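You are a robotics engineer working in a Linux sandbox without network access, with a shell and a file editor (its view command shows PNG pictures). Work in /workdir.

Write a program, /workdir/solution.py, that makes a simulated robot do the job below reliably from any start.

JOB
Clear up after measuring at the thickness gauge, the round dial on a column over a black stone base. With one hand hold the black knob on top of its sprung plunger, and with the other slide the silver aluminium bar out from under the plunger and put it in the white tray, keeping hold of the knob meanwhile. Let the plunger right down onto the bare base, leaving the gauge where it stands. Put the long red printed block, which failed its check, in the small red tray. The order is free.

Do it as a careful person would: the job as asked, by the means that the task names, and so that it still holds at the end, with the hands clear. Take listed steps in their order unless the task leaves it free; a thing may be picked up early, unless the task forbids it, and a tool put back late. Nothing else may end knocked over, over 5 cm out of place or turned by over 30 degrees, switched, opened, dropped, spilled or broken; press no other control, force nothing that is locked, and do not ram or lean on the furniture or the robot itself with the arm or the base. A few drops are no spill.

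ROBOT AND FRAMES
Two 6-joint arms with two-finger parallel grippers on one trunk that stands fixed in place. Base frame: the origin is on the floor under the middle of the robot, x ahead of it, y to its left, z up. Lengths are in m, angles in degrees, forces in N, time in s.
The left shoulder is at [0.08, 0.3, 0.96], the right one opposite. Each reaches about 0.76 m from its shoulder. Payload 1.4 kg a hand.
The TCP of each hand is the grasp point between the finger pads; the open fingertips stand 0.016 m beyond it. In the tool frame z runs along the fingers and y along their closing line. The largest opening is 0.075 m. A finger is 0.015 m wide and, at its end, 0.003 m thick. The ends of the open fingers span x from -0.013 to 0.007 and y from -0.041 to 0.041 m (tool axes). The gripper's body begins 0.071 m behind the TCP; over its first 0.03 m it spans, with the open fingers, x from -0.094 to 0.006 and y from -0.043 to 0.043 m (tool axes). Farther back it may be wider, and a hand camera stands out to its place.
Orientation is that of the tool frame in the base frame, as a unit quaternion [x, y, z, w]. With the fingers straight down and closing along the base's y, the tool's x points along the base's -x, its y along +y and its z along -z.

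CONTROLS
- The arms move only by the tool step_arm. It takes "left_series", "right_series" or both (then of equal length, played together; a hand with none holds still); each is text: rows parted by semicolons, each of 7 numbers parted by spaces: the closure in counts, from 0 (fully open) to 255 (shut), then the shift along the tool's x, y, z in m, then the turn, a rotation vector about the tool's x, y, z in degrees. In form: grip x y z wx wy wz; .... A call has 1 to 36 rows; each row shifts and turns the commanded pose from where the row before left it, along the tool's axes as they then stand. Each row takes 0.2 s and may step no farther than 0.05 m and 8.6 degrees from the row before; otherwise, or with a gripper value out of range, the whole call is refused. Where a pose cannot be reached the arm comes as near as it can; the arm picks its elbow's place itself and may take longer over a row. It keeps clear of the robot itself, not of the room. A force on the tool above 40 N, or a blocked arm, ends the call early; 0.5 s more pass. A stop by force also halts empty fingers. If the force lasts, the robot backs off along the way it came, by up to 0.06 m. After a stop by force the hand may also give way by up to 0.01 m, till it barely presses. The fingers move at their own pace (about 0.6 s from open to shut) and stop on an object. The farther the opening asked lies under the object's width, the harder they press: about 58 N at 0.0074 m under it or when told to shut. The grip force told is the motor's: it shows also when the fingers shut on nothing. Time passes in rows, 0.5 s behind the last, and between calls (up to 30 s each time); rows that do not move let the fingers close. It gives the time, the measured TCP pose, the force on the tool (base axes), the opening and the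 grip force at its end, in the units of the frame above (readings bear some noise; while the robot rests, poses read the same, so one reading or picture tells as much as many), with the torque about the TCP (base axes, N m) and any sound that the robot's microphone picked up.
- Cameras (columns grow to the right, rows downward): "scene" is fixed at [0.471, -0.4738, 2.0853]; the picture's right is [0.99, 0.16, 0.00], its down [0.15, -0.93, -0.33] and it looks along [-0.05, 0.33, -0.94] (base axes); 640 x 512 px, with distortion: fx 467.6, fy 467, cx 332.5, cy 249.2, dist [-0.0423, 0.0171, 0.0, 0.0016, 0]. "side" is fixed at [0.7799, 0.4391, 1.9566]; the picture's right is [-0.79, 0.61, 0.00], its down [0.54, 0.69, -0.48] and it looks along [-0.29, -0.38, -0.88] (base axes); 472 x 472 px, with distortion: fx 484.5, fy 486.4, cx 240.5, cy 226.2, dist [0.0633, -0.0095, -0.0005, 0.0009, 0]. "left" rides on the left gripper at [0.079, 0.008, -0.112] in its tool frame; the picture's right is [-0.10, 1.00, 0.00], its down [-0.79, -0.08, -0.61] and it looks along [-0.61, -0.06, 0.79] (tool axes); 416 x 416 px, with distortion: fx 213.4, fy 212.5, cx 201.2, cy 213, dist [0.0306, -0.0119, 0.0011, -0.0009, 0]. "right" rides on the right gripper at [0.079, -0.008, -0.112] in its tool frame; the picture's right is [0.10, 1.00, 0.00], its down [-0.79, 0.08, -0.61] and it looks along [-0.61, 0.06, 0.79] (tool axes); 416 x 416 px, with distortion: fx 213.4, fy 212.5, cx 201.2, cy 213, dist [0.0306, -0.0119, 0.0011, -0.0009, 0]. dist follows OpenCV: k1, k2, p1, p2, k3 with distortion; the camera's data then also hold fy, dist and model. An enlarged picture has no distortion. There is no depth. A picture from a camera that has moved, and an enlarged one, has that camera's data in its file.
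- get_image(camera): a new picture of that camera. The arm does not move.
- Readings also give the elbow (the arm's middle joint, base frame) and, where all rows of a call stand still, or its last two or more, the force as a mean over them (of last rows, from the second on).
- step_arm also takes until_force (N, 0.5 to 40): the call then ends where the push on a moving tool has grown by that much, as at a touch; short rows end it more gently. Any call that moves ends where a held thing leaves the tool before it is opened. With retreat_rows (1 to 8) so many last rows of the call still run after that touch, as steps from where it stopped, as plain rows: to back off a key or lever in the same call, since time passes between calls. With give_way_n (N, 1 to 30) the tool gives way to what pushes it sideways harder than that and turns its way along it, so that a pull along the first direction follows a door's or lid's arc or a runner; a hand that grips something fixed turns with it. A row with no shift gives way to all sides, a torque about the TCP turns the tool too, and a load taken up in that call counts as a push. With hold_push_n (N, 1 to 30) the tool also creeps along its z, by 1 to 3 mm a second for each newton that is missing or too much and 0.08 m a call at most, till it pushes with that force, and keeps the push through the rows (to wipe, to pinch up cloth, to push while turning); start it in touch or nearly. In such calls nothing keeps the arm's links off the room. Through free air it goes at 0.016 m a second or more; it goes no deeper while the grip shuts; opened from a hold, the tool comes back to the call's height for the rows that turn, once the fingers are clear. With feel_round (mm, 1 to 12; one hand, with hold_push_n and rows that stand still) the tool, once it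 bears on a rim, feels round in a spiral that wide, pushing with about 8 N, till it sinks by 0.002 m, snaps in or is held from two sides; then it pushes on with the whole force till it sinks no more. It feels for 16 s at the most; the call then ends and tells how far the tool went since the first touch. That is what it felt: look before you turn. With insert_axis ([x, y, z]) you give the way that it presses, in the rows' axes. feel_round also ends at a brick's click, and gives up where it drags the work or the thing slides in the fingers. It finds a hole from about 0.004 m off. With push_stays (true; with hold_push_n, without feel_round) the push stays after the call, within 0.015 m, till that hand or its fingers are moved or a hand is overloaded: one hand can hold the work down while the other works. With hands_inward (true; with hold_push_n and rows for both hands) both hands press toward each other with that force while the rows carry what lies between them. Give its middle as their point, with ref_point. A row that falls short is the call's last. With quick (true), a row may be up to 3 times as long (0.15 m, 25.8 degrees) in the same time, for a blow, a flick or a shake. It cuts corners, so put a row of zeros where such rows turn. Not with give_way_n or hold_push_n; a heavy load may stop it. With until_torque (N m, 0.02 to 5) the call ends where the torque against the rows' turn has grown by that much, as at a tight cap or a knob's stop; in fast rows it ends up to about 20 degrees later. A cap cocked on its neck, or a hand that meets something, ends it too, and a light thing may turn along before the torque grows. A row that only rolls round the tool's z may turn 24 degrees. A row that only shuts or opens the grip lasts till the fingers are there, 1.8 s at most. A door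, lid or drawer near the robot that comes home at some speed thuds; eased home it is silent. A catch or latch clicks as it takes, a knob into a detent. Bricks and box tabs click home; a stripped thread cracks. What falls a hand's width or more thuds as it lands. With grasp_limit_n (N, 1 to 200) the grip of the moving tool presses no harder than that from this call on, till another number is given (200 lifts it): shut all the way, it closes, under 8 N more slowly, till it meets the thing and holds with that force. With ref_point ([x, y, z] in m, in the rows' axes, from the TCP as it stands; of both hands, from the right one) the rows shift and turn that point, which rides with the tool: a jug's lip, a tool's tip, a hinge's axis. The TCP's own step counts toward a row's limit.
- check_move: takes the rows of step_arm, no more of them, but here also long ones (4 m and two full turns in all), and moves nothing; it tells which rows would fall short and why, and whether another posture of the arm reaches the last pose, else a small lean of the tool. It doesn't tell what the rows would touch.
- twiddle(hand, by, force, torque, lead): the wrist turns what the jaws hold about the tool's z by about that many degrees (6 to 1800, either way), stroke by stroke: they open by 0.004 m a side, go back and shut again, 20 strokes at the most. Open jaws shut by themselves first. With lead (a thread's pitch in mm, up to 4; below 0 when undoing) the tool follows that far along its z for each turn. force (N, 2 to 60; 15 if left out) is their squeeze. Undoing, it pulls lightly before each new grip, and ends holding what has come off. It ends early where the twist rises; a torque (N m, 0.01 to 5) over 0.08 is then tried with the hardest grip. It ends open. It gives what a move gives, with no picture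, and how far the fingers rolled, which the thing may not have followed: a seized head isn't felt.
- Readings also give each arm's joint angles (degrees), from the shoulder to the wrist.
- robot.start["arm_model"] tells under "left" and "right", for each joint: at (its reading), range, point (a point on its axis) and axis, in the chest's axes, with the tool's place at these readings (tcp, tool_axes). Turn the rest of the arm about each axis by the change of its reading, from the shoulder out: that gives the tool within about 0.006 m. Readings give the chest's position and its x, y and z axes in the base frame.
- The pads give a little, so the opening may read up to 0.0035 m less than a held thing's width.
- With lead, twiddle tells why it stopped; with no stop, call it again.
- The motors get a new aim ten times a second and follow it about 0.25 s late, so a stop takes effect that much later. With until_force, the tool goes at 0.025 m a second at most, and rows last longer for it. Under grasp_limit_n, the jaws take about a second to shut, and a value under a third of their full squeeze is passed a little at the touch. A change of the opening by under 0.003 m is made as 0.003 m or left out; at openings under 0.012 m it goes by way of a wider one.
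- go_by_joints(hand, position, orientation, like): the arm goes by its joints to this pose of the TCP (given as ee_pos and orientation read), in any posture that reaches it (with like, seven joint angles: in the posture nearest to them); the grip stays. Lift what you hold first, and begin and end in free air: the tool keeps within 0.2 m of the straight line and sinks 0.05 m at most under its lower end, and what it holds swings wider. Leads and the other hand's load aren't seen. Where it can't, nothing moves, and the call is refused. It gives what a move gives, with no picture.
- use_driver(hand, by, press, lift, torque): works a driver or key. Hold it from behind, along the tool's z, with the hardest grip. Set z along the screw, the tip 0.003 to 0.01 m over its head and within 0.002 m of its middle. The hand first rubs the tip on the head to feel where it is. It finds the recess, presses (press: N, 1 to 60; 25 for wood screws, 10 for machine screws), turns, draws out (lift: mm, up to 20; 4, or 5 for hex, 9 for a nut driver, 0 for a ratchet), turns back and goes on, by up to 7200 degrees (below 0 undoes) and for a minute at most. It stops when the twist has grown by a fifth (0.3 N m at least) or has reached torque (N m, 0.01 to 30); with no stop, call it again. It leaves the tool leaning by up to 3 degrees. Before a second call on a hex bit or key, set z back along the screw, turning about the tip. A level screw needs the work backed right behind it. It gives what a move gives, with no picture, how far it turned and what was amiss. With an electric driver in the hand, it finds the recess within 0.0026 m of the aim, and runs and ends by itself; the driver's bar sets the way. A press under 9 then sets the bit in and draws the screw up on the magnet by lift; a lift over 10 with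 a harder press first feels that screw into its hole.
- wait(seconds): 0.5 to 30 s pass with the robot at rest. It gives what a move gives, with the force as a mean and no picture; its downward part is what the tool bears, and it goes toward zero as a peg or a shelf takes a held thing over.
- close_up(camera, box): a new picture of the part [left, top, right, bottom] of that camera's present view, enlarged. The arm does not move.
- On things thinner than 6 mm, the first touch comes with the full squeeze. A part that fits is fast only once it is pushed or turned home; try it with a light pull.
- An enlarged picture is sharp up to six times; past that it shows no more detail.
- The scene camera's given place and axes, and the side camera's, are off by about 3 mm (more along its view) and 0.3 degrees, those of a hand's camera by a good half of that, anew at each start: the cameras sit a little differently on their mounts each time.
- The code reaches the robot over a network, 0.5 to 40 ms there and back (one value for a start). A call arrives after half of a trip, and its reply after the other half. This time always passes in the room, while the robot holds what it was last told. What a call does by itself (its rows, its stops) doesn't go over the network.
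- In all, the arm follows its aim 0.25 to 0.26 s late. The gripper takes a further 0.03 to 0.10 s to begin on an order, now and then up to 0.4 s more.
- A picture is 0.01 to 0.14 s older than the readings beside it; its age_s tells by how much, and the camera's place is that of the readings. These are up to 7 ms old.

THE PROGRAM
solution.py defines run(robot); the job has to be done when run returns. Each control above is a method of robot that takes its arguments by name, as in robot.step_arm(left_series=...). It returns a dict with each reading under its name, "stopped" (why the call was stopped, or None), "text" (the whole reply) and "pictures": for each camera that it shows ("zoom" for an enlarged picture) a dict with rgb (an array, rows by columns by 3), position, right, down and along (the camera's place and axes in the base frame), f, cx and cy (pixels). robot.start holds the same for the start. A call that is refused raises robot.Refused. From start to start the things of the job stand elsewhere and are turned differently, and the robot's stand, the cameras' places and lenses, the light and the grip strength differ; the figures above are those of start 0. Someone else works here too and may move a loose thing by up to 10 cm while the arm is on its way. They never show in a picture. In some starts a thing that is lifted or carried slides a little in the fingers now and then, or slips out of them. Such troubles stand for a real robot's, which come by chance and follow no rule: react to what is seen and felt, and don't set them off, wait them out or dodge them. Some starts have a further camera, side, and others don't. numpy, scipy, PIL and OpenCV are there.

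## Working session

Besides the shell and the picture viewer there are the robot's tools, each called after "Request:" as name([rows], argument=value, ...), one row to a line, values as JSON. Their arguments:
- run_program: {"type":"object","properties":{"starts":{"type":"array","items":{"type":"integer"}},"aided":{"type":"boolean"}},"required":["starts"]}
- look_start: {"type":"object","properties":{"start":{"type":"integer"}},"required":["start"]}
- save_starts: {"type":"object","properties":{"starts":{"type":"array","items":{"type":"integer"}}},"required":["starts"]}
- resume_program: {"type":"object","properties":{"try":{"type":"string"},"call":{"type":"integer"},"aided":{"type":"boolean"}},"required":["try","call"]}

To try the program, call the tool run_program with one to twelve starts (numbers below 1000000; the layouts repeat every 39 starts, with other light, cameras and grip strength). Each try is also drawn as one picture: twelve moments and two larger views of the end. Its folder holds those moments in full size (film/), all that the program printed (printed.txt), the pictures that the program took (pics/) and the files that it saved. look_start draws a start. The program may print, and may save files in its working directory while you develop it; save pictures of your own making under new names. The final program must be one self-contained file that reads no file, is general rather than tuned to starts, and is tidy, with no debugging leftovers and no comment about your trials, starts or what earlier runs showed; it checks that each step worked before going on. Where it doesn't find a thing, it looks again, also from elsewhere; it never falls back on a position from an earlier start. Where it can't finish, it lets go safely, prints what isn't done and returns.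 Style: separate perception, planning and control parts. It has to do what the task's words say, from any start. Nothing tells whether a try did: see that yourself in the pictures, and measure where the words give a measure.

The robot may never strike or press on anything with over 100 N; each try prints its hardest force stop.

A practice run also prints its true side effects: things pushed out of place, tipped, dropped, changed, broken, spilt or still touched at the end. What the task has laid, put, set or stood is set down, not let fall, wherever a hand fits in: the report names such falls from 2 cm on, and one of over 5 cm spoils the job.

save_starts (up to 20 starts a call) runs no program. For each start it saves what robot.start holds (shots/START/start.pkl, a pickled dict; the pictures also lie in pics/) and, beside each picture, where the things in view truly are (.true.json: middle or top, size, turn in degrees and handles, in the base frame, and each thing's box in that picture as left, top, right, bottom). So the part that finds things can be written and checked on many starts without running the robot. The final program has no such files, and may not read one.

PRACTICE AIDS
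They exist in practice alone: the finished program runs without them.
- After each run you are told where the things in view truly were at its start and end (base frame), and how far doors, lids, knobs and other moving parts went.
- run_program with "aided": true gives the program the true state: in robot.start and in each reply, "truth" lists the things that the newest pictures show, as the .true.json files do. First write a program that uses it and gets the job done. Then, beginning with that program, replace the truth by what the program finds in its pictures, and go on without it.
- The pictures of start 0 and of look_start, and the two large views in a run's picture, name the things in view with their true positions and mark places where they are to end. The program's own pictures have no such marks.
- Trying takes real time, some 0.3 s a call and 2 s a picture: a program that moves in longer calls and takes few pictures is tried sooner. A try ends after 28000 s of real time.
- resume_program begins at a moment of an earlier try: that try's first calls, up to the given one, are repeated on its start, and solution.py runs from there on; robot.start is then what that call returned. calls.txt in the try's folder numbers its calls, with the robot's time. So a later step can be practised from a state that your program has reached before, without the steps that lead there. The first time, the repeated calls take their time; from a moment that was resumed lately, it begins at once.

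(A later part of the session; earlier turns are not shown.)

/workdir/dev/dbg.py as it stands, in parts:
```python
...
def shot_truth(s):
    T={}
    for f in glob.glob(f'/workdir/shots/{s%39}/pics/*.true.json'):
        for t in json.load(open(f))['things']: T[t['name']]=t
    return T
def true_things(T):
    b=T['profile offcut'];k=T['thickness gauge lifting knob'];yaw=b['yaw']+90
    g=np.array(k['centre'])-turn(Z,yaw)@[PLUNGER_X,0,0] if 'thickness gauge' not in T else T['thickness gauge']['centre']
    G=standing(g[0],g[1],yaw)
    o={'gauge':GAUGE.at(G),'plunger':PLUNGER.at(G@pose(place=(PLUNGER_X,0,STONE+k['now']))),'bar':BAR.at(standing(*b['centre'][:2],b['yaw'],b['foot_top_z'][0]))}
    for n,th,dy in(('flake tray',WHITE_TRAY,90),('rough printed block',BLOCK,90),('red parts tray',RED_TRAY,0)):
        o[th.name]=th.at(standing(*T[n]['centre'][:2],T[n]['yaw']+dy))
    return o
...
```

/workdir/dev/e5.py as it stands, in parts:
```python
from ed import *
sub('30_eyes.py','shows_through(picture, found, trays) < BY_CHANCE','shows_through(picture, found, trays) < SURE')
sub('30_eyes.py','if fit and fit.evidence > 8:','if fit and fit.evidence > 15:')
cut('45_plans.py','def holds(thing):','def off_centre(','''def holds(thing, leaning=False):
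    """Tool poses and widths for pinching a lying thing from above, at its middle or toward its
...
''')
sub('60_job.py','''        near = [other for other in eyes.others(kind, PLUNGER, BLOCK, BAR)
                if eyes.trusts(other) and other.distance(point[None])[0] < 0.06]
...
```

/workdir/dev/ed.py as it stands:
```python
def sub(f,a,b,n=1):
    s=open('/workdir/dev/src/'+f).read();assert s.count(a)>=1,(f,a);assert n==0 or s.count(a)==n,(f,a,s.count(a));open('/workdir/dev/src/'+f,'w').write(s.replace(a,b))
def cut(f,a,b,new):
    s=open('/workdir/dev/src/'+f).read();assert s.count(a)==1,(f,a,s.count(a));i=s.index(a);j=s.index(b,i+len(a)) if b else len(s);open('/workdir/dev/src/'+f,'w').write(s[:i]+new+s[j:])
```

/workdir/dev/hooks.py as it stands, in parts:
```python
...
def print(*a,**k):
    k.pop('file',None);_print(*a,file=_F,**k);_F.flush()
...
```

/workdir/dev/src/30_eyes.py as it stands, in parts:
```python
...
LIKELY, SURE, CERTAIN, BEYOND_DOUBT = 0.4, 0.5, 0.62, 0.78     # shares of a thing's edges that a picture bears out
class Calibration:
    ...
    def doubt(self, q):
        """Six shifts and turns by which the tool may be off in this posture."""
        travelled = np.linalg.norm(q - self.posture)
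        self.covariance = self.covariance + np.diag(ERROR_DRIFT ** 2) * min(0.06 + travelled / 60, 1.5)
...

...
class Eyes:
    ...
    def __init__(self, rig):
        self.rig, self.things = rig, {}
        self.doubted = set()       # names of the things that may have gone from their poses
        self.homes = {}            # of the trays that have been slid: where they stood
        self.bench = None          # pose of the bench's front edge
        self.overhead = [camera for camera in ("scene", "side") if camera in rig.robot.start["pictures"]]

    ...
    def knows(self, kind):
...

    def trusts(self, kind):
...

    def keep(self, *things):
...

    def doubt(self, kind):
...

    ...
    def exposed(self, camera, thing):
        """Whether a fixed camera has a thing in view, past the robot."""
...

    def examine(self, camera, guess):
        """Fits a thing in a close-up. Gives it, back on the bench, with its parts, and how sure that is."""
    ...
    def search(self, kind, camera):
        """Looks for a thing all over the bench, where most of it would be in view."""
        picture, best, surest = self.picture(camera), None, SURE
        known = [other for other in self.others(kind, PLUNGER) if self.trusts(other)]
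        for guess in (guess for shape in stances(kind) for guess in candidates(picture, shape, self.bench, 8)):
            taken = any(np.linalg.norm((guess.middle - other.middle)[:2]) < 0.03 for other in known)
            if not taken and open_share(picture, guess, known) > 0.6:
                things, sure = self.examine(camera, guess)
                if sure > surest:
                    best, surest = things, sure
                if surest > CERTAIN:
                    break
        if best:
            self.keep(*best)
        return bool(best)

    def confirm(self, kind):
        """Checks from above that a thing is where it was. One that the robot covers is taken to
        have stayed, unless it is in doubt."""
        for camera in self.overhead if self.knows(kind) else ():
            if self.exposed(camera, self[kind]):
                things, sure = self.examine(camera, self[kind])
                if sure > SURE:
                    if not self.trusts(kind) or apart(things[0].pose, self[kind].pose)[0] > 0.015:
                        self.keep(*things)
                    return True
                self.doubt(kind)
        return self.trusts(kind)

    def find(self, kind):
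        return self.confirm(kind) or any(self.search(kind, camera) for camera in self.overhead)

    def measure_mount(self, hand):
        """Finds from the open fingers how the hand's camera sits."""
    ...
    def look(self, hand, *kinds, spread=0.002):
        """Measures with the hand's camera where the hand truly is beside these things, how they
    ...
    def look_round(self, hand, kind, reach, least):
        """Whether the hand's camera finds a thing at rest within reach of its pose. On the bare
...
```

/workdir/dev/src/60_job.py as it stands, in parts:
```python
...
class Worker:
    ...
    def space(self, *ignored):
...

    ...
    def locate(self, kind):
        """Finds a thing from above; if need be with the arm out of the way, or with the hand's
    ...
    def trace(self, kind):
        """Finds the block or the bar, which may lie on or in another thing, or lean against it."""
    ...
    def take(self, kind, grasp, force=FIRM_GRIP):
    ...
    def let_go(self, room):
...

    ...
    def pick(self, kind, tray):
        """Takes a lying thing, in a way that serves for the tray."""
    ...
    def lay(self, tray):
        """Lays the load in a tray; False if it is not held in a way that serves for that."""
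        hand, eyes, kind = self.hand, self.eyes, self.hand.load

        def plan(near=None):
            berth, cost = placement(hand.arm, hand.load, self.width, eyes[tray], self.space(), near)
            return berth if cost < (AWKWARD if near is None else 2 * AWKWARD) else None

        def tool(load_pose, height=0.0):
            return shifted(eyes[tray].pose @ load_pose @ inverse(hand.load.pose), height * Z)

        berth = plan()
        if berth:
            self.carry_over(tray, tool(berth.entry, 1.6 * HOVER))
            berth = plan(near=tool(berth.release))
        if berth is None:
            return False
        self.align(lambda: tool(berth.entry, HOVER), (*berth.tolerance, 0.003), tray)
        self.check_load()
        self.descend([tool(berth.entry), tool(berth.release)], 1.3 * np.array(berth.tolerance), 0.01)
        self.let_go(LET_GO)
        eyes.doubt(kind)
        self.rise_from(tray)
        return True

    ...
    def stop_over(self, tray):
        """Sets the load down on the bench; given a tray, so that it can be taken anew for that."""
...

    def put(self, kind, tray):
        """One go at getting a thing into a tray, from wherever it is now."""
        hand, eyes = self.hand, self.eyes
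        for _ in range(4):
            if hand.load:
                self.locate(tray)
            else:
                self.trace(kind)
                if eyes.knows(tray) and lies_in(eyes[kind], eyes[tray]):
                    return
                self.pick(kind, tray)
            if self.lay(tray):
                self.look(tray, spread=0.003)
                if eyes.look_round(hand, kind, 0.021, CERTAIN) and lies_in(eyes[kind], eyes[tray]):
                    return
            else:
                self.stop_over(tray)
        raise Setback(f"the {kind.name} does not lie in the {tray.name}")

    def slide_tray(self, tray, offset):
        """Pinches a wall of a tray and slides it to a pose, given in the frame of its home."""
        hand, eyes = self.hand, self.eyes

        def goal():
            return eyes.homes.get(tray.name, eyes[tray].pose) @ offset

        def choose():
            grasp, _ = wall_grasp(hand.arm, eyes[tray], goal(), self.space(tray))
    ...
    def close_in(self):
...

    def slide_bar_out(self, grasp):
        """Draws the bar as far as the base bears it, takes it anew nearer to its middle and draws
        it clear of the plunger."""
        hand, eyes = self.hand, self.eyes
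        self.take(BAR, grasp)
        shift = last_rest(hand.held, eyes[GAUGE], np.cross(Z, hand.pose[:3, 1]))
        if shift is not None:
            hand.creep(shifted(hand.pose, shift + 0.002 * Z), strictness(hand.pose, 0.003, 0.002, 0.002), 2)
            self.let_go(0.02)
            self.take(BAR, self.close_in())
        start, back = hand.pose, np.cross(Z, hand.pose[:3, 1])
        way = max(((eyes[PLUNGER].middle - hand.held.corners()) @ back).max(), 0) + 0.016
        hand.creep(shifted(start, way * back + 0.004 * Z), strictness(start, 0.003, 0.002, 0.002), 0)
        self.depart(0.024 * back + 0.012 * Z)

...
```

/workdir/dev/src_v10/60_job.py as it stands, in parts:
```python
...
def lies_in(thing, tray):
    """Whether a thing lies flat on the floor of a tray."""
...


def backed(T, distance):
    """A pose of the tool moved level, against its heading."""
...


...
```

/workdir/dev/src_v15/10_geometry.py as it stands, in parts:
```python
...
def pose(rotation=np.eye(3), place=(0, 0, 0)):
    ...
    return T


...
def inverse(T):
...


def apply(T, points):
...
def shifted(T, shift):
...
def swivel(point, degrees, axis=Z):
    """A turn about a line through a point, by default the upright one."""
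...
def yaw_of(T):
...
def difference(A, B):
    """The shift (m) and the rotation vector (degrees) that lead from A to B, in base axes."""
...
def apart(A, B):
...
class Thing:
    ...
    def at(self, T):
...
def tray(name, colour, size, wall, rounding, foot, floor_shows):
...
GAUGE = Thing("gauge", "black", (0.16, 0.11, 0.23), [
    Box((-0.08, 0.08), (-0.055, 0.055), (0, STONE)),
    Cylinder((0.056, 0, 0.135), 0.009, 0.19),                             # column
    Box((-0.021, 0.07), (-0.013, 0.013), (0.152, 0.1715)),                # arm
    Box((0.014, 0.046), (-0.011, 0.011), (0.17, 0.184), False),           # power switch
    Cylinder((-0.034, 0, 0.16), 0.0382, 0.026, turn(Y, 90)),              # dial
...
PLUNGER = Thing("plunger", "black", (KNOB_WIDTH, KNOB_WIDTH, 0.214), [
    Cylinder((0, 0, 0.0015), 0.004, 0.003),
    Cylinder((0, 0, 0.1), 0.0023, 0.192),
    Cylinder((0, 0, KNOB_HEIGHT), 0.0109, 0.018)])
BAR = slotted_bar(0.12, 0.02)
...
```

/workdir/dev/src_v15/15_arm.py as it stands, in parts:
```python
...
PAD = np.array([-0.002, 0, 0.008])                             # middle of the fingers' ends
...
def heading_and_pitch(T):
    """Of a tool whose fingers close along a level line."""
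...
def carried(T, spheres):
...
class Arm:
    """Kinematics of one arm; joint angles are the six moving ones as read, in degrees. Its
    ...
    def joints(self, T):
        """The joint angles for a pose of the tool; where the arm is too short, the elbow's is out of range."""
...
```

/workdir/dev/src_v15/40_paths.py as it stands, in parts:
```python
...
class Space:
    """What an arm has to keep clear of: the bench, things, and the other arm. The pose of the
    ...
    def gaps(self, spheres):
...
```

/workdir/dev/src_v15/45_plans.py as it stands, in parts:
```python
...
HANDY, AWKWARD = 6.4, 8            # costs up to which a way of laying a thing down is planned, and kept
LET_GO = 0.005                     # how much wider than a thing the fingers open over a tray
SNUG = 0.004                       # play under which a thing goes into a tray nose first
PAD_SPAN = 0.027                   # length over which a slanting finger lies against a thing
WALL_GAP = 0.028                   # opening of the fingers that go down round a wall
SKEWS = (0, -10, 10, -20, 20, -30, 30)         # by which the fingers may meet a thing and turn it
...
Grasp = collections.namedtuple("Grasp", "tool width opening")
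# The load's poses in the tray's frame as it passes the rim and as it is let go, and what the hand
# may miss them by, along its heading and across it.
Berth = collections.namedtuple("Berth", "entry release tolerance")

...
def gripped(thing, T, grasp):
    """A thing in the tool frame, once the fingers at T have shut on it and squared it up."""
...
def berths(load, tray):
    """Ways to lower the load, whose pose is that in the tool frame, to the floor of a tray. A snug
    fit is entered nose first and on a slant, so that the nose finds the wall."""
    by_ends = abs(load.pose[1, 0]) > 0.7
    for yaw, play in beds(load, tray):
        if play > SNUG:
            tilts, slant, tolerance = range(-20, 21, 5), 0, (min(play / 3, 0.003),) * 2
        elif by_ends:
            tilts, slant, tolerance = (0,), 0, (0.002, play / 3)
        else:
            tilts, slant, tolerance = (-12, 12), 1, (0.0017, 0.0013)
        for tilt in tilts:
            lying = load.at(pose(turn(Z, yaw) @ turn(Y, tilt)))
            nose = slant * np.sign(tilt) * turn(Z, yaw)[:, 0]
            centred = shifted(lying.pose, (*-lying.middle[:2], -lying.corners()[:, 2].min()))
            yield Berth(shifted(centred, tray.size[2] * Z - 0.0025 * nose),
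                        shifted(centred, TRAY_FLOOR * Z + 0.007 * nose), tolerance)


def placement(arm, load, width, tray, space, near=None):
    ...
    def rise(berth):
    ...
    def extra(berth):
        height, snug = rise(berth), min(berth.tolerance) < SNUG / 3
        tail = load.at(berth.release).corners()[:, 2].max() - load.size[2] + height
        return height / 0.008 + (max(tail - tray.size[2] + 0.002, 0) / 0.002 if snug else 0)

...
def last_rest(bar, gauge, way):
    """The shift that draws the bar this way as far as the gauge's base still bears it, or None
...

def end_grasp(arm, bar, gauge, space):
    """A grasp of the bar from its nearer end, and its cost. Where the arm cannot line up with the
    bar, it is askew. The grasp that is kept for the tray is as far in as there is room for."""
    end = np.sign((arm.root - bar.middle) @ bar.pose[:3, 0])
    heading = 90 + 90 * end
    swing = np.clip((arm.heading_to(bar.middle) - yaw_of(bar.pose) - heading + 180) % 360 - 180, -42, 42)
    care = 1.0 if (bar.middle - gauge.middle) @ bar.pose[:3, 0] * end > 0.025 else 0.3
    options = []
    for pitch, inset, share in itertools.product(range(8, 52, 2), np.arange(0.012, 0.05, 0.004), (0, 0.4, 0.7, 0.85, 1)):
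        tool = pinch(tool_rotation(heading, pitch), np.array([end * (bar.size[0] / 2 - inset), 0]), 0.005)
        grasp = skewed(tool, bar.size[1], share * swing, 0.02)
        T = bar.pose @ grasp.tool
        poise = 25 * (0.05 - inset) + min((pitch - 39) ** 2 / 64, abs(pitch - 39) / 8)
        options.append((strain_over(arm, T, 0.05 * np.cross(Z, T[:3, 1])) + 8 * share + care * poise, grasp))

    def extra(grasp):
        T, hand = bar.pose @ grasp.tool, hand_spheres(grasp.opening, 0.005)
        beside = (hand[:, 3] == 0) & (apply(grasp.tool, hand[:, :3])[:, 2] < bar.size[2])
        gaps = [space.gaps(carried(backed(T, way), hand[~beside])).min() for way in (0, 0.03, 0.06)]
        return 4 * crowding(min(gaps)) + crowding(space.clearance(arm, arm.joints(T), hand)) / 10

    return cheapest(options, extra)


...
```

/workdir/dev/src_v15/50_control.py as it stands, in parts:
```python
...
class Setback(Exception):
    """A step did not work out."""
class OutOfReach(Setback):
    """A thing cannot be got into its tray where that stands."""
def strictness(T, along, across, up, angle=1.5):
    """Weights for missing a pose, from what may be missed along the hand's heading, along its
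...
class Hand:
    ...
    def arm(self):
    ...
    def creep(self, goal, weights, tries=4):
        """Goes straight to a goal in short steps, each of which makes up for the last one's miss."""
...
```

```bash
cd /workdir/dev; cp -r src src_v16; cat src/15_arm.py; cat lay.py; export OMP_NUM_THREADS=1 OPENBLAS_NUM_THREADS=1; python lay.py | cut -c1-200
```

```text
# ======================================================================================
# Geometry: the arms
# ======================================================================================

JOINT_LOW = np.array([-148, -88, 15, -88, 2, -118.0])          # the elbow's: just short of straight
JOINT_HIGH = np.array([173, 118, 175, 88, 178, 118.0])
UPPER_ARM, FOREARM, WRIST = np.array([0, 0, 0.264]), np.array([0.245, 0, 0.06]), np.array([0.074, 0, 0])
SHOULDER_OFFSET = 0.02
WRIST_TO_TCP = np.array([0.044, 0, 0.1663])
LEVEL_TOOL = np.array([[0, 0, 1.0], [0, 1, 0], [-1, 0, 0]])    # fingers ahead, camera below
OPEN = 0.075
PAD = np.array([-0.002, 0, 0.008])                             # middle of the fingers' ends

# A finger's outline in the tool frame: x, z and its thickness there.
FINGER = 0.001 * np.array([(-9, 16, 3), (6, 16, 3), (7, 0, 5.5), (8, -10, 8), (9, -25, 15), (12, -42, 18),
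                           (10, -70, 20), (-40, -70, 20), (-90, -70, 12), (-88, -55, 10), (-64, -45, 9),
                           (-44, -31, 7), (-31, -18, 5), (-16, 6, 4)])
# The rest of the hand as spheres in the tool frame: x, y, z and radius.
PALM = 0.001 * np.array([(x, y, -82, 12) for x in (-83, -50, -17) for y in (-40, -14, 14, 40)]
                        + [(-44, 0, z, 32) for z in (-112, -138, -166)] + [(-86, 0, -105, 17)])
CAMERA_STALK = 0.001 * np.array([(x, 0, -123, 12) for x in (0, 20, 40, 60)]
                                + [(90, y, -123, 16) for y in (-9, 9)])
# The open fingers as a hand's camera sees them.
SILHOUETTE = 0.001 * np.array([(4.9, 52, -25.6), (5.6, 45, -10.5), (5.7, 40.1, 15.8), (5.3, 37.7, 15.6),
                               (-5, 37.6, 15.6), (-15.9, 37.8, 4.4), (-32.7, 38.4, -18.1)])
FINGERS = Thing("fingers", "black", (0, 0, 0), [Wire(SILHOUETTE * (1, side, 1)) for side in (-1, 1)])


def tool_rotation(heading, pitch, roll=0.0):
    """Fingers pointing along a compass heading, pitched down from the level, and rolled."""
    return turn(Z, heading) @ turn(Y, pitch) @ turn(X, roll) @ LEVEL_TOOL


def heading_and_pitch(T):
    """Of a tool whose fingers close along a level line."""
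    ahead = np.cross(T[:3, 1], Z)
    return np.degrees([np.arctan2(ahead[1], ahead[0]), np.arctan2(-T[2, 2], T[:3, 2] @ ahead)])


def backed(T, distance):
    """A pose of such a tool moved level, against its heading."""
    return shifted(T, distance * np.cross(Z, T[:3, 1]))


def finger_points(outline, opening, side):
    """The inner and outer face of one finger in the tool frame."""
    x, z, thickness = outline.T
    return np.vstack([np.stack([x, side * (opening / 2 + out * thickness), z], 1) for out in (0, 1)])


def as_spheres(points):
    return np.pad(points, ((0, 0), (0, 1)))


def hand_spheres(opening, spacing=0.009, padding=0.0):
    """The hand in the tool frame; the padding goes round all of it but the fingers."""
    rim = np.vstack([np.linspace(a, b, int(np.hypot(*(b - a)[:2]) / spacing) + 1, endpoint=False)
                     for a, b in zip(FINGER, np.roll(FINGER, -1, 0))])
    fingers = np.vstack([finger_points(rim, opening, side) for side in (-1, 1)])
    return np.vstack([as_spheres(fingers), np.vstack([PALM, CAMERA_STALK]) + (0, 0, 0, padding)])


def carried(T, spheres):
    return np.hstack([apply(T, spheres[:, :3]), spheres[:, 3:]])


class Arm:
    """Kinematics of one arm; joint angles are the six moving ones as read, in degrees. Its
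    errors are the six joints' offsets, a shift of the whole arm and a turn of the tool."""

    def __init__(self, side, errors=np.zeros(12)):
        self.side, self.errors = side, errors
        self.mirror = -1 if side == "left" else 1
        self.root = np.array([0.06, -0.3 * self.mirror, 0.96]) + errors[6:9]
        self.skew = turn(errors[9:], 1)

    def links(self, q):
        """Shoulder, elbow, the wrist's two joints, the wrist motor's axis, and the tool's pose."""
        q = q + self.errors[:6]
        R = turn(Z, self.mirror * q[0])
        shoulder = self.root + SHOULDER_OFFSET * R[:, 0]
        elbow = shoulder + R @ turn(Y, q[1]) @ UPPER_ARM
        bend = elbow + R @ turn(Y, q[1] + q[2] - 90) @ FOREARM
        R = R @ turn(Y, q[1] + q[2] + q[3] - 90)
        wrist = bend + R @ WRIST
        tool = R @ turn(Z, self.mirror * (90 - q[4])) @ turn(X, self.mirror * q[5]) @ LEVEL_TOOL
        return shoulder, elbow, bend, wrist, R[:, 2], pose(tool @ self.skew, wrist + tool @ WRIST_TO_TCP)

    def tool(self, q):
        return self.links(q)[-1]

    def joints(self, T):
        """The joint angles for a pose of the tool; where the arm is too short, the elbow's is out of range."""
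        tool = T[:3, :3] @ self.skew.T
        wrist = T[:3, 3] - tool @ WRIST_TO_TCP - self.root
        heading = np.degrees(np.arctan2(wrist[1], wrist[0]))
        N = turn(Z, -heading) @ tool @ LEVEL_TOOL.T
        pitch, swing = np.arctan2(-N[2, 0], N[0, 0]), np.arcsin(np.clip(N[1, 0], -1, 1))
        out = np.hypot(*wrist[:2]) - SHOULDER_OFFSET - WRIST[0] * np.cos(pitch)
        up = wrist[2] + WRIST[0] * np.sin(pitch)
        a, b = np.linalg.norm(UPPER_ARM), np.linalg.norm(FOREARM)
        cosine = (out * out + up * up - a * a - b * b) / (2 * a * b)
        fold = np.arccos(np.clip(cosine, -1, 1)) - max(cosine - 1, 0)
        lean = np.arctan2(out, up) - np.arctan2(b * np.sin(fold), a + b * np.cos(fold))
        elbow = fold + np.arctan2(FOREARM[2], FOREARM[0])
        q = np.degrees([0, lean, elbow, pitch - lean - elbow + np.pi / 2, np.pi / 2 - self.mirror * swing,
                        self.mirror * np.arctan2(-N[1, 2], N[1, 1])])
        q[0] = self.mirror * heading
        return q - self.errors[:6]

    def link_angles(self, q):
        """The angles at which the links truly stand while the motors read q."""
        return Arm(self.side).joints(self.tool(q))

    def nudged(self, q, goal, weights, steps):
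        """Joint angles near q that bring the tool closer to a goal. The weights rate what it
        misses the goal by, the steps are changes of the joints that count as much."""
        def miss(angles):
            return weights @ np.concatenate(difference(self.tool(angles), goal))

        now = miss(q)
        slopes = np.array([(now - miss(q + 0.1 * step)) / 0.1 for step in np.diag(steps)]).T
        return q + steps * np.linalg.solve(slopes.T @ slopes + np.eye(6), slopes.T @ now)

    def heading_to(self, point):
        return np.degrees(np.arctan2(*(point - self.root)[1::-1]))

    def link_spheres(self, q):
        """Spheres round the arm from the shoulder to the wrist."""
        shoulder, elbow, bend, wrist, motor, _ = self.links(q)
        centres = np.vstack([np.linspace(shoulder, elbow, 6), np.linspace(elbow, bend, 7)[1:],
                             (bend + wrist) / 2, wrist + 0.056 * motor])
        return np.hstack([centres, np.array([[0.045] * 4 + [0.055] * 4 + [0.042] * 4 + [0.042, 0.04]]).T])

    def spheres(self, q, hand):
        """Spheres round the whole arm; hand holds those of the hand, in the tool frame."""
        return np.vstack([carried(self.tool(q), hand), self.link_spheres(q)])


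def joint_room(q):
    """Degrees left to the nearest end of a joint's range."""
    return -np.inf if q is None else min((q - JOINT_LOW).min(), (JOINT_HIGH - q).min())


from dbg import *
L,R=Arm('left'),Arm('right')
def pr(A,t): 
    d=t.pose[:2,3]-A.root[:2];h=np.degrees(np.arctan2(d[1],d[0]));return 'r%.3f h%4.0f m%4.0f'%(np.linalg.norm(d),h,(yaw_of(t.pose)-h+90)%180-90)
for s in range(39):
    o=true_things(shot_truth(s));g=o['gauge'].pose;b=o['bar']
    end=b.at(shifted(b.pose,-0.06*b.pose[:3,0]))
    print('%2d'%s,'G %.3f %6.3f %3.0f'%(*g[:2,3],yaw_of(g)),'|knob R',pr(R,o['plunger'])[:6],'L',pr(L,o['plunger'])[:6],'|end L',pr(L,end),'|W',pr(L,o['white tray']),'|B',pr(R,o['block']),'|T',pr(R,o['red tray']))
 0 G 0.530 -0.020   0 |knob R r0.519 L r0.542 |end L r0.508 h -29 m -61 |W r0.495 h   1 m  74 |B r0.434 h  -3 m  86 |T r0.559 h -20 m -49
 1 G 0.580  0.030   0 |knob R r0.588 L r0.557 |end L r0.531 h -22 m -68 |W r0.516 h  -1 m  18 |B r0.597 h  20 m -65 |T r0.667 h   2 m -69
 2 G 0.530 -0.020   0 |knob R r0.519 L r0.542 |end L r0.508 h -29 m -61 |W r0.543 h -11 m  -1 |B r0.567 h   3 m  -2 |T r0.564 h -11 m -53
 3 G 0.530 -0.020   0 |knob R r0.519 L r0.542 |end L r0.508 h -29 m -61 |W r0.494 h  -5 m  34 |B r0.617 h   5 m -88 |T r0.478 h  -9 m  13
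 4 G 0.580 -0.320   0 |knob R r0.487 L r0.788 |end L r0.738 h -48 m -42 |W r0.783 h -35 m -78 |B r0.631 h -27 m   9 |T r0.696 h -36 m  36
 5 G 0.530  0.080   0 |knob R r0.579 L r0.489 |end L r0.467 h -19 m -71 |W r0.503 h   0 m  63 |B r0.507 h   3 m  87 |T r0.424 h  -3 m  -3
 6 G 0.530  0.080   0 |knob R r0.579 L r0.489 |end L r0.467 h -19 m -71 |W r0.502 h  -3 m  81 |B r0.500 h  26 m  22 |T r0.548 h -10 m  61
 7 G 0.530 -0.370   0 |knob R r0.443 L r0.800 |end L r0.745 h -54 m -36 |W r0.790 h -41 m -52 |B r0.673 h -26 m -28 |T r0.681 h -38 m  54
 8 G 0.530  0.030   0 |knob R r0.548 L r0.514 |end L r0.485 h -24 m -66 |W r0.531 h  -8 m  37 |B r0.489 h  16 m  -0 |T r0.532 h  -9 m -60
 9 G 0.530  0.030   0 |knob R r0.548 L r0.514 |end L r0.485 h -24 m -66 |W r0.540 h  -6 m  67 |B r0.538 h  10 m  60 |T r0.510 h -19 m  36
10 G 0.537 -0.354 -45 |knob R r0.455 L r0.777 |end L r0.774 h -49 m -86 |W r0.897 h -37 m  22 |B r0.364 h -39 m  55 |T r0.512 h -50 m  34
11 G 0.530  0.030   0 |knob R r0.548 L r0.514 |end L r0.485 h -24 m -66 |W r0.576 h  -9 m  66 |B r0.586 h  21 m -64 |T r0.518 h -11 m -67
12 G 0.530  0.030   0 |knob R r0.548 L r0.514 |end L r0.485 h -24 m -66 |W r0.579 h   5 m   7 |B r0.493 h  10 m  80 |T r0.485 h  -7 m   1
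13 G 0.679 -0.424 -45 |knob R r0.604 L r0.920 |end L r0.922 h -45 m -90 |W r0.941 h -35 m  16 |B r0.519 h -48 m  -1 |T r0.665 h -48 m   1
14 G 0.530 -0.020   0 |knob R r0.519 L r0.542 |end L r0.508 h -29 m -61 |W r0.465 h   2 m  13 |B r0.526 h  10 m  -2 |T r0.528 h -19 m   6
15 G 0.530  0.080   0 |knob R r0.579 L r0.489 |end L r0.467 h -19 m -71 |W r0.473 h  10 m -32 |B r0.620 h  20 m -80 |T r0.487 h  -3 m -72
16 G 0.580  0.080   0 |knob R r0.618 L r0.534 |end L r0.514 h -17 m -73 |W r0.506 h  12 m   5 |B r0.528 h  12 m  37 |T r0.645 h   9 m  68
17 G 0.630 -0.370   0 |knob R r0.542 L r0.859 |end L r0.809 h -48 m -42 |W r0.704 h -32 m  41 |B r0.739 h -29 m -38 |T r0.690 h -40 m -23
18 G 0.530  0.030   0 |knob R r0.548 L r0.514 |end L r0.485 h -24 m -66 |W r0.631 h -10 m -82 |B r0.520 h  16 m -58 |T r0.551 h   4 m -61
19 G 0.530 -0.020   0 |knob R r0.519 L r0.542 |end L r0.508 h -29 m -61 |W r0.526 h  -7 m  13 |B r0.588 h  -5 m  79 |T r0.550 h   6 m   9
20 G 0.530  0.030   0 |knob R r0.548 L r0.514 |end L r0.485 h -24 m -66 |W r0.506 h  10 m  69 |B r0.481 h   7 m  51 |T r0.473 h  -6 m  62
21 G 0.530  0.030   0 |knob R r0.548 L r0.514 |end L r0.485 h -24 m -66 |W r0.506 h  12 m  -5 |B r0.637 h  14 m  -3 |T r0.610 h  -2 m -18
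22 G 0.580  0.030   0 |knob R r0.588 L r0.557 |end L r0.531 h -22 m -68 |W r0.620 h   7 m  21 |B r0.521 h  15 m   8 |T r0.594 h -11 m -43
23 G 0.580  0.030   0 |knob R r0.588 L r0.557 |end L r0.531 h -22 m -68 |W r0.585 h   7 m  87 |B r0.595 h   8 m  16 |T r0.645 h  -7 m  -5
24 G 0.580  0.030   0 |knob R r0.588 L r0.557 |end L r0.531 h -22 m -68 |W r0.564 h  -8 m  61 |B r0.561 h  15 m -11 |T r0.613 h -12 m -23
25 G 0.530  0.030   0 |knob R r0.548 L r0.514 |end L r0.485 h -24 m -66 |W r0.484 h   5 m  29 |B r0.448 h  17 m  50 |T r0.582 h   4 m -11
26 G 0.530 -0.020   0 |knob R r0.519 L r0.542 |end L r0.508 h -29 m -61 |W r0.459 h  -2 m  64 |B r0.527 h   9 m -68 |T r0.569 h -10 m  -6
27 G 0.580  0.030   0 |knob R r0.588 L r0.557 |end L r0.531 h -22 m -68 |W r0.556 h  -1 m  41 |B r0.536 h   8 m   5 |T r0.626 h -12 m -44
28 G 0.530 -0.020   0 |knob R r0.519 L r0.542 |end L r0.508 h -29 m -61 |W r0.519 h   1 m  -9 |B r0.495 h   9 m -85 |T r0.564 h -12 m -84
29 G 0.530  0.080   0 |knob R r0.579 L r0.489 |end L r0.467 h -19 m -71 |W r0.601 h  -5 m  34 |B r0.534 h  17 m -29 |T r0.549 h  -5 m  -3
30 G 0.608 -0.283 -45 |knob R r0.526 L r0.767 |end L r0.774 h -42 m  87 |W r0.819 h -29 m  22 |B r0.518 h -25 m  68 |T r0.410 h -52 m  43
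31 G 0.530  0.030   0 |knob R r0.548 L r0.514 |end L r0.485 h -24 m -66 |W r0.484 h   0 m  15 |B r0.424 h  -3 m -73 |T r0.546 h  -1 m  13
32 G 0.580 -0.320   0 |knob R r0.487 L r0.788 |end L r0.738 h -48 m -42 |W r0.647 h -32 m  53 |B r0.538 h -23 m -30 |T r0.718 h -35 m  59
33 G 0.530  0.030   0 |knob R r0.548 L r0.514 |end L r0.485 h -24 m -66 |W r0.566 h  -4 m -25 |B r0.465 h   2 m -59 |T r0.543 h -13 m -53
34 G 0.530 -0.020   0 |knob R r0.519 L r0.542 |end L r0.508 h -29 m -61 |W r0.561 h  -2 m -76 |B r0.564 h  12 m  62 |T r0.563 h  -8 m  68
35 G 0.580  0.080   0 |knob R r0.618 L r0.534 |end L r0.514 h -17 m -73 |W r0.494 h  -8 m -75 |B r0.493 h  11 m -74 |T r0.563 h -12 m -77
36 G 0.580  0.080   0 |knob R r0.618 L r0.534 |end L r0.514 h -17 m -73 |W r0.629 h  11 m  -8 |B r0.679 h  10 m -40 |T r0.599 h  -1 m -64
37 G 0.530  0.030   0 |knob R r0.548 L r0.514 |end L r0.485 h -24 m -66 |W r0.489 h  11 m  10 |B r0.512 h  16 m -29 |T r0.478 h -19 m  33
38 G 0.580 -0.020   0 |knob R r0.562 L r0.583 |end L r0.552 h -27 m -63 |W r0.605 h  -1 m  12 |B r0.663 h   3 m  47 |T r0.637 h  -6 m -14
```

```bash
cd /workdir/dev; cat dbg.py | head -80; cat q14.py; cat hooks.py
```

```text
import sys,json,glob,pickle,time,os
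import numpy as np,cv2
np.set_printoptions(precision=4,suppress=True,linewidth=170)
def source(upto='99'):
    return ''.join(open(f).read() for f in sorted(glob.glob('/workdir/dev/src/*.py')) if os.path.basename(f)[:2]<=upto)
exec(compile(source(),'solution_src','exec'),globals())
def loadpic(f):
    f=f.rsplit('.',1)[0] if f.endswith(('.png','.json')) else f
    d=json.load(open(f+'.json'));d['rgb']=cv2.imread(f+'.png')[:,:,::-1].copy();return Picture(d)
def draw(pic,things,blockers=(),scale=2,im=None,col=(0,255,0)):
    if im is None:
        im=pic.rgb[:,:,::-1].copy();im[pic.covered>0]=(im[pic.covered>0]*0.7+np.array([70,30,0])).astype(np.uint8)
        im=cv2.resize(im,None,fx=scale,fy=scale,interpolation=cv2.INTER_CUBIC)
    if things:
        uv=Fit(pic,things,[],blockers).linearised(np.zeros(0),4)[0]
        for u,v in (uv+0.5)*scale-0.5: cv2.circle(im,(int(round(u*16)),int(round(v*16))),int(8*scale),col,-1,cv2.LINE_AA,4)
    return im
def grid(ims,cols,out,size=None):
    if size: ims=[cv2.resize(i,None,fx=size/max(i.shape[:2]),fy=size/max(i.shape[:2]),interpolation=cv2.INTER_AREA) for i in ims]
    h=max(i.shape[0] for i in ims);w=max(i.shape[1] for i in ims)
    ims=[np.pad(i,((0,h-i.shape[0]),(0,w-i.shape[1]),(0,0))) for i in ims]
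    while len(ims)%cols: ims.append(np.zeros_like(ims[0]))
    cv2.imwrite(out,np.vstack([np.hstack(ims[i:i+cols]) for i in range(0,len(ims),cols)]))
def shot_truth(s):
    T={}
    for f in glob.glob(f'/workdir/shots/{s%39}/pics/*.true.json'):
        for t in json.load(open(f))['things']: T[t['name']]=t
    return T
def true_things(T):
    b=T['profile offcut'];k=T['thickness gauge lifting knob'];yaw=b['yaw']+90
    g=np.array(k['centre'])-turn(Z,yaw)@[PLUNGER_X,0,0] if 'thickness gauge' not in T else T['thickness gauge']['centre']
    G=standing(g[0],g[1],yaw)
    o={'gauge':GAUGE.at(G),'plunger':PLUNGER.at(G@pose(place=(PLUNGER_X,0,STONE+k['now']))),'bar':BAR.at(standing(*b['centre'][:2],b['yaw'],b['foot_top_z'][0]))}
    for n,th,dy in(('flake tray',WHITE_TRAY,90),('rough printed block',BLOCK,90),('red parts tray',RED_TRAY,0)):
        o[th.name]=th.at(standing(*T[n]['centre'][:2],T[n]['yaw']+dy))
    return o
KINDS={k.name:k for k in(GAUGE,PLUNGER,BAR,BLOCK,WHITE_TRAY,RED_TRAY,FINGERS)}
def runlog(n):
    d=sorted(glob.glob('/workdir/runs/'+n+'*'))[-1];return pickle.load(open(d+'/log.pkl','rb'))
def fitpic(e):
    p=Picture(dict(rgb=cv2.imdecode(e['rgb'],1),position=e['eye'],right=e['axes'][0],down=e['axes'][1],along=e['axes'][2],f=e['f'],cx=e['centre'][0]+.5,cy=e['centre'][1]+.5));p.covered=cv2.imdecode(e['cov'],0);return p
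th_=lambda l:[KINDS[n].at(T) for n,T in l]
def gam(im,g=0.6): return (255*(im/255.)**g).astype(np.uint8)
TN={'gauge':'thickness gauge','plunger':'thickness gauge lifting knob','bar':'profile offcut','white tray':'flake tray','block':'rough printed block','red tray':'red parts tray'}
def tru(e,name):
    for t in e['truth'] or []:
        if t['name']==TN[name]: return t
def refit(e,sub={}):
    g=lambda l:[sub.get(n,KINDS.get(n)).at(T) for n,T in l]
    return Fit(fitpic(e),g(e['start']),[Freedoms(*f) for f in e['fr']],g(e['bl'])).solved()
from dbg import *
L=runlog('018_start397');e=L['fits'][26]
o={t.name:t for t in th_(e['bl'])};blk=th_(e['end'])[0];tr=o['red tray']
bench=o['gauge'].pose@pose(place=-0.08*X);arm=Arm('right');sp=Space(list(o.values()),bench)
print(blk.middle,yaw_of(blk.pose),tr.middle,yaw_of(tr.pose))
for c,g,l in sorted(grasps(arm,blk,sp),key=lambda x:x[0]):
    p=placement(arm,l,g.width,tr,sp)[1]
    if p<20 or c<1.7: print('%.1f %.1f'%(c,p),np.round(heading_and_pitch(g.tool)),'w%.0f x%.0f'%(1e3*g.width,1e3*apply(g.tool,PAD)[0]))


# ---------------- dev hooks
import pickle,time,traceback
np.set_printoptions(precision=4,suppress=True,linewidth=200)
_L={'follow':[],'fits':[],'pic':None,'n':0,'rig':None,'truth':None}
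_F=open('log.txt','w');_print=print
def print(*a,**k):
    k.pop('file',None);_print(*a,file=_F,**k);_F.flush()
def _wrap(cls,name,after=None,before=None):
    old=getattr(cls,name)
    def new(self,*a,**k):
        if before: before(self,*a,**k)
        r=old(self,*a,**k)
        if after: after(self,r,*a,**k)
        return r
    setattr(cls,name,new)
def _t(): return '%6.1f'%_L['rig'].readings['t']
def _nm(a): return ','.join(getattr(x,'name',getattr(x,'side','')) for x in a if hasattr(x,'name') or hasattr(x,'side'))
class _Px:
    def __init__(s,r): s._r=r
    def __getattr__(s,n): return getattr(s._r,n)
    def close_up(s,**k):
        r=s._r.close_up(**k);t=r.get('truth')
        if isinstance(t,dict): t=t.get('things',t)
        _L['truth']=t;_L['cam']=k['camera'];return r
def _rig(self,r,robot): _L['rig']=self;self.robot=_Px(robot)
_wrap(Rig,'__init__',_rig)
def _step(self,r,**k):
    ex=[f'{a}: {b}' for a,b in self.readings.items() if a=='stopped' and b or 'reach' in a or 'sound' in a or 'hear' in a]
    if r or ex: print(_t(),'  !!',r,ex)
_wrap(Rig,'step',_step)
def _fol(self,r,post):
    _L['follow'].append((self.side,_L['rig'].readings['t'],np.array(post),self.joints,self.way,self.sag.copy(),self.order,self.closure,_L['rig'].readings[self.side+'_contact_force']))
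_wrap(Hand,'follow',_fol)
def _set0(self,*a,**k): _L['n']=len(_L['follow']);_L['m']=difference(self.pose,a[0])[0]
def _set(self,r,goal,w,*a,**k):
    if len(_L['follow'])>_L['n']: print(_t(),'   settle',self.side[0],len(_L['follow'])-_L['n'],np.round(1000*_L['m'],1),'->',np.round(1000*difference(self.pose,goal)[0],1),'%.1f'%self.miss(goal,w))
_wrap(Hand,'settle',_set,_set0)
def _cr0(self,goal,*a,**k): _L['c']=(len(_L['follow']),self.pose[:3,3],goal)
def _cr(self,r,goal,*a,**k):
    n,p,g=_L['c'];d=g[:3,3]-p;d/=np.linalg.norm(d)+1e-9;P=np.array([self.arm.tool(f[3])[:3,3]-p for f in _L['follow'][n:]]);off=P-np.outer(P@d,d)
    print(_t(),'   creep',self.side[0],len(P),'len %.0f'%(1000*np.linalg.norm(g[:3,3]-p)),'off',np.round(1000*np.linalg.norm(off,axis=1),1),'F',_L['rig'].readings[self.side+'_contact_force'])
_wrap(Hand,'creep',_cr,_cr0)
def _grip(self,r,*a): print(_t(),'   grip',self.side[0],a,'%.1f'%(1000*self.opening),_L['rig'].readings[self.side+'_grip_force'])
_wrap(Hand,'shut',_grip)
def _op(self,r,*a): print(_t(),'   open',self.side[0],['%.1f'%(1e3*x) for x in a],'%.1f'%(1000*self.opening),_L['rig'].readings[self.side+'_grip_force'])
_wrap(Hand,'open',_op)
def _sol(self,r,*a):
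    if _L.get('mute'): return
    p=self.picture;_L['last']=r
    uv=r.linearised(r.amounts,4)[0]
    im=p.rgb[:,:,::-1].copy();im[p.covered>0]=(im[p.covered>0]*0.8+np.array([50,20,0])).astype(np.uint8)
    for u,v in uv: cv2.circle(im,(int(u*16),int(v*16)),10,(0,255,0),-1,cv2.LINE_AA,4)
    for h in _L['rig'].hands.values():
        if h.load and _L['cam']==h.side:
            for u,v in Fit(p,[h.held],[],r.things).linearised(np.zeros(0),4)[0]: cv2.circle(im,(int(u*16),int(v*16)),10,(0,200,255),-1,cv2.LINE_AA,4)
    k=len(_L['fits']);cv2.putText(im,f'{k} {_t()} {r.things[0].name} {r.support[0]:.2f}',(4,16),0,0.55,(255,0,255),2)
    cv2.imwrite(f'fit{k:03d}.jpg',im)
    _L['fits'].append(dict(t=_L['rig'].readings['t'],rgb=cv2.imencode('.png',p.rgb)[1],cov=cv2.imencode('.png',p.covered)[1],eye=p.eye,axes=p.axes,f=p.f,centre=p.centre,start=[(t.name,t.pose) for t in self.start],end=[(t.name,t.pose) for t in r.things],fr=[(g.members,g.pivot,g.twists) for g in self.freedoms],bl=[(t.name,t.pose) for t in self.blockers],support=r.support,seen=r.seen,truth=_L['truth'],cam=_L['cam'],hands={n:(h.pose,h.read_pose,h.joints,h.opening) for n,h in _L['rig'].hands.items()}))
_wrap(Fit,'solved',_sol)
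_lik=likeliest
def likeliest(*a):
    _L['mute']=True;r=_lik(*a);_L['mute']=False;_L.setdefault('lik',[]).append(r);return r
_fi=fit_resting
def fit_resting(*a):
    _L['fi']=_fi(*a);return _L['fi']
def _ml0(self,hand,p): _L['h0']=hand.held;_L['lik']=[]
def _ml(self,r,hand,p):
    a,b=_L['h0'],hand.held;T=hand.pose;ax=np.array([np.cross(T[:3,1],Z),T[:3,1],Z])
    print(_t(),'   load',' '.join('%.2f/%d'%(F.support[0],F.seen[0]) for F in _L['lik']),np.round(1000*ax@(b.middle-a.middle),1),'%.1f'%apart(a.pose,b.pose)[1])
_wrap(Eyes,'measure_load',_ml,_ml0)
def _li(self,r,hand,kind,tray,*a):
    F=_L['fi']
    if F is None: return print(_t(),'  round none')
    _sol(F,F);print(_t(),f'  round#{len(_L["fits"])-1}',tray,r,'%.2f/%d'%(F.support[0],F.seen[0]),np.round(F.things[0].middle,3),'tilt %.0f'%np.degrees(np.arccos(min(F.things[0].pose[2,2],1))))
_wrap(Eyes,'look_round',_li)
def _lk0(self,hand,*a,**k): _L['p0']=hand.pose
def _lk(self,r,hand,*kinds,**k):
    F=_L['last'];sh,sp=difference(_L['p0'],hand.pose)
    print(_t(),f'  look#{len(_L["fits"])-1}',hand.side[0],_nm(kinds),len(r),np.round(F.support,2),F.seen,'corr',np.round(sh*1000,1),np.round(sp,1),'own',np.round(F.amounts[:-6],1))
_wrap(Eyes,'look',_lk,_lk0)
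def _ex(self,r,cam,g): print(_t(),f'  examine#{len(_L["fits"])-1}',cam,g.name,'%.2f'%r[1],np.round(r[0][0].middle,3),'%.0f'%yaw_of(r[0][0].pose),np.round(_L['last'].support,2))
_wrap(Eyes,'examine',_ex)
def _mm(self,r,hand): print(_t(),'  mount',hand.side,'%.2f'%_L['last'].score,None if hand.calibration.mount is None else np.round(1000*hand.calibration.mount[:3,3],1))
_wrap(Eyes,'measure_mount',_mm)
for _n in [n for n in vars(Worker) if not n.startswith('_') and n not in('space','travel','look','check_load','run','fallen','check_knob','plunger_rest','withdraw','choose_end')]:
    _wrap(Worker,_n,None,(lambda n:lambda self,*a,**k:print(_t(),n,self.hand.side[0],_nm(a)))(_n))
_rp=Job.report
def _rep(self,what,sb):
    if sb: _print('NOT DONE',what,sb)
    return _rp(self,what,sb)
Job.report=_rep
def _wf(name,show):
    old=globals()[name]
    def new(*a,**k):
        r=old(*a,**k)
        if r is not None and (type(r) is not tuple or r[0] is not None): print(_t(),'   plan',name,show(r))
        return r
    globals()[name]=new
_g=lambda g:'w%.0f o%.0f hp%s x%.0f'%(g.width*1e3,g.opening*1e3,np.round(heading_and_pitch(g.tool)),1e3*apply(g.tool,PAD)[0])
_wf('choose_grasp',_g);_wf('end_grasp',lambda r:_g(r[0])+' c%.1f'%r[1])
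_si=Setback.__init__
def _sb(self,*a): print(_t(),'SETBACK',*a);_print(_t(),str(a[0])[:90]);Exception.__init__(self,*a)
Setback.__init__=_sb
_run=run
def run(robot):
    t=time.time()
    try: _run(robot)
    except Exception as e: traceback.print_exc(file=_F);_print('CRASH',repr(e))
    finally:
        pickle.dump({k:_L[k] for k in('follow','fits')},open('log.pkl','wb'));print('real %.0f s, cpu %.0f'%(time.time()-t,time.process_time()))
```

```bash
cd /workdir/dev; cat > /tmp/e1.py <<'EOF'
from ed import *
# 1. witnesses
sub('30_eyes.py','''        self.homes = {}            # of the trays''','''        self.witnesses = {}        # of each thing: the cameras that can make it out where it is
        self.homes = {}            # of the trays''')
sub('30_eyes.py','''        if best:
            self.keep(*best)
        return bool(best)
''','''        if best:
            self.keep(*best)
            self.witnesses[kind.name] = {camera}
        return bool(best)
''')
cut('30_eyes.py','    def confirm(self, kind):','    def find(self, kind):','''    def confirm(self, kind):
        """Checks from above that a thing is where it was. Unless it is in doubt, it is taken to
        have stayed while the robot hides it from its witnesses."""
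        cameras = [camera for camera in self.overhead if self.knows(kind) and self.exposed(camera, self[kind])]
        fits = {camera: self.examine(camera, self[kind]) for camera in cameras}
        sightings = {camera: things for camera, (things, sure) in fits.items() if sure > SURE}
        witnesses = self.witnesses.get(kind.name, set(self.overhead))
        if sightings:
            self.witnesses[kind.name] = witnesses.difference(cameras).union(sightings)
            things = next(iter(sightings.values()))
            if not self.trusts(kind) or apart(things[0].pose, self[kind].pose)[0] > 0.015:
                self.keep(*things)
        elif witnesses.intersection(cameras):
            self.doubt(kind)
        return self.trusts(kind)

''')
# 2. snug release
sub('45_plans.py','''LET_GO = 0.005                     # how much wider than a thing the fingers open over a tray
''','''LET_GO, EASE_OFF = 0.005, 0.003    # how much wider than a thing the fingers open in a tray, and in a snug one
''')
sub('45_plans.py','''# The load's poses in the tray's frame as it passes the rim and as it is let go, and what the hand
# may miss them by, along its heading and across it.
Berth = collections.namedtuple("Berth", "entry release tolerance")''','''# entry, release: the load's poses in the tray's frame as it passes the rim and as it is let go.
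# tolerance: what the hand may miss them by, along its heading and across it.
Berth = collections.namedtuple("Berth", "entry release tolerance snug")''')
sub('45_plans.py','''0.007 * nose), tolerance)''','''0.007 * nose), tolerance, play <= SNUG)''')
sub('45_plans.py','''        height, snug = rise(berth), min(berth.tolerance) < SNUG / 3
''','''        height = rise(berth)
''')
sub('45_plans.py','''0) / 0.002 if snug else 0)''','''0) / 0.002 if berth.snug else 0)''')
sub('60_job.py','''        self.let_go(LET_GO)
''','''        self.let_go(EASE_OFF if berth.snug else LET_GO)
''')
# 3. sweep
sub('45_plans.py','''WALL_GAP = 0.028 ''','''PIVOT = 0.075                      # from the pads to the point about which the bar turns when they push its end aside
WALL_GAP = 0.028 ''')
sub('45_plans.py','''def end_grasp(arm, bar, gauge, space):''','''def swept(arm, bar, T):
    """The tool's pose and the bar, once open fingers that meet its end askew have swung aside and
    turned it into line with them."""
    along = bar.pose[:3, 0] * np.sign(bar.pose[:3, 0] @ T[:3, 2])
    pivot, aside = apply(T, PAD) + PIVOT * along, PIVOT * along @ T[:3, 1]
    if abs(aside) < 0.01:
        return T, bar
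    T = swivel(arm.root, np.degrees(aside / np.linalg.norm(pivot - arm.root))) @ T
    return T, bar.at(swivel(pivot, -np.degrees(np.arcsin(along @ T[:3, 1]))) @ bar.pose)


def end_grasp(arm, bar, gauge, space):''')
sub('45_plans.py','''        gaps = [space.gaps(carried(backed(T, way), hand[~beside])).min() for way in (0, 0.03, 0.06)]
''','''        gaps = [space.gaps(carried(backed(place, way), hand[~beside])).min()
                for place in (T, swept(arm, bar, T)[0]) for way in (0, 0.03, 0.06)]
''')
sub('45_plans.py','''        T = bar.pose @ grasp.tool
        load, total = gripped''','''        T, bar = swept(arm, bar, bar.pose @ grasp.tool)
        load, total = gripped''')
sub('60_job.py','''    def slide_bar_out(self, grasp):''','''    def take_end(self, grasp):
        """Turns the bar into line with the open fingers, takes it and sees how it sits in them."""
        hand, eyes = self.hand, self.eyes
        T, bar = swept(hand.arm, eyes[BAR], hand.pose)
        if bar is not eyes[BAR]:
            eyes.keep(bar)
            hand.creep(T, strictness(T, 0.002, 0.003, 0.002), 2)
        self.take(BAR, grasp)
        eyes.look(hand, GAUGE, PLUNGER)

    def slide_bar_out(self, grasp):''')
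sub('60_job.py','''        self.take(BAR, grasp)
        shift = last_rest''','''        self.take_end(grasp)
        shift = last_rest''')
sub('60_job.py','''            self.take(BAR, self.close_in())''','''            self.take_end(self.close_in())''')
# 4. stopovers
cut('60_job.py','    def put(self, kind, tray):','    def slide_tray(self','''    def put(self, kind, tray):
        """One go at getting a thing into a tray, from wherever it is now."""
        hand, eyes, stopovers = self.hand, self.eyes, 0
        for _ in range(4):
            if hand.load:
                self.locate(tray)
            else:
                self.trace(kind)
                if eyes.knows(tray) and lies_in(eyes[kind], eyes[tray]):
                    return
                self.pick(kind, tray)
            if self.lay(tray):
                self.look(tray, spread=0.003)
                if eyes.look_round(hand, kind, 0.021, CERTAIN) and lies_in(eyes[kind], eyes[tray]):
                    return
            elif stopovers < 2:
                self.stop_over(tray)
                stopovers += 1
            else:
                raise OutOfReach(f"the {tray.name} is too far off")
        raise Setback(f"the {kind.name} does not lie in the {tray.name}")

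''')
EOF
export OMP_NUM_THREADS=1 OPENBLAS_NUM_THREADS=1; PYTHONPATH=. python /tmp/e1.py && cat > q15.py <<'EOF'
from dbg import *
for s in (0,16,4,7,32):
    o=true_things(shot_truth(s));arm=Arm('left');bench=o['gauge'].pose@pose(place=-0.08*X)
    sp=Space([t for n,t in o.items() if n!='bar'],bench);bar=o['bar']
    for k in range(2):
        g,c=end_grasp(arm,bar,o['gauge'],sp)
        if g is None: print(s,'none');break
        T0=bar.pose@g.tool;T,b=swept(arm,bar,T0);l=gripped(b,T,g)
        print(s,'c%.1f'%c,np.round(heading_and_pitch(T0)),'->',np.round(heading_and_pitch(T)),'open %.0f'%(1e3*g.opening),'shift',np.round(1e3*(T[:3,3]-T0[:3,3])),'pad in bar',np.round(1e3*apply(g.tool,PAD)),np.round(1e3*apply(inverse(l.pose),PAD)),'yaw',round(yaw_of(b.pose)),'mid',np.round(1e3*apply(inverse(o['gauge'].pose),b.middle)),np.round(arm.joints(T)))
        sh=last_rest(l.at(T@l.pose),o['gauge'],np.cross(Z,T[:3,1]))
        if sh is None: break
        bar=l.at(shifted(T,sh)@l.pose)
EOF
python q15.py
```

```text
0 c0.9 [-90.  40.] -> [-90.  40.] open 40 shift [0. 0. 0.] pad in bar [-48.   0.  16.] [-48.   0.  16.] yaw -90 mid [-28.  10.  50.] [ 19.  40.  71.  47.  44. -61.]
0 c0.7 [-90.  40.] -> [-90.  40.] open 40 shift [0. 0. 0.] pad in bar [-16.   0.  16.] [-16.   0.  16.] yaw -90 mid [-28.  43.  50.] [ 19.  40.  71.  48.  44. -61.]
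16 c2.1 [-90.  38.] -> [-90.  38.] open 40 shift [0. 0. 0.] pad in bar [-40.   0.  16.] [-40.   0.  16.] yaw -90 mid [-28.  10.  50.] [  7.  54.  47.  71.  39. -79.]
16 c2.0 [-90.  38.] -> [-90.  38.] open 40 shift [0. 0. 0.] pad in bar [-12.   0.  16.] [-12.  -0.  16.] yaw -90 mid [-28.  43.  50.] [  6.  54.  47.  72.  38. -80.]
4 c9.6 [-57.  18.] -> [-60.  18.] open 61 shift [-29. -24.   0.] pad in bar [-48.  -0.  15.] [-32.   0.  15.] yaw -60 mid [-42.   6.  50.] [50. 74. 30.  4. 80. -3.]
4 c1.7 [-60.  34.] -> [-60.  34.] open 40 shift [0. 0. 0.] pad in bar [-48.   0.  16.] [-48.   0.  16.] yaw -60 mid [-68.  43.  50.] [50. 62. 41. 22. 81. -6.]
7 c10.9 [-56.  14.] -> [-59.  14.] open 62 shift [-31. -22.   0.] pad in bar [-48.   0.  15.] [-35.  -0.  15.] yaw -59 mid [-42.   6.  50.] [57. 73. 35. -4. 88. -1.]
7 c2.2 [-59.  32.] -> [-59.  32.] open 40 shift [0. 0. 0.] pad in bar [-48.   0.  16.] [-48.  -0.  16.] yaw -59 mid [-68.  43.  50.] [57. 64. 39. 20. 88. -1.]
32 c9.6 [-57.  18.] -> [-60.  18.] open 61 shift [-29. -24.   0.] pad in bar [-48.  -0.  15.] [-32.   0.  15.] yaw -60 mid [-42.   6.  50.] [50. 74. 30.  4. 80. -3.]
32 c1.7 [-60.  34.] -> [-60.  34.] open 40 shift [0. 0. 0.] pad in bar [-48.   0.  16.] [-48.   0.  16.] yaw -60 mid [-68.  43.  50.] [50. 62. 41. 22. 81. -6.]
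```

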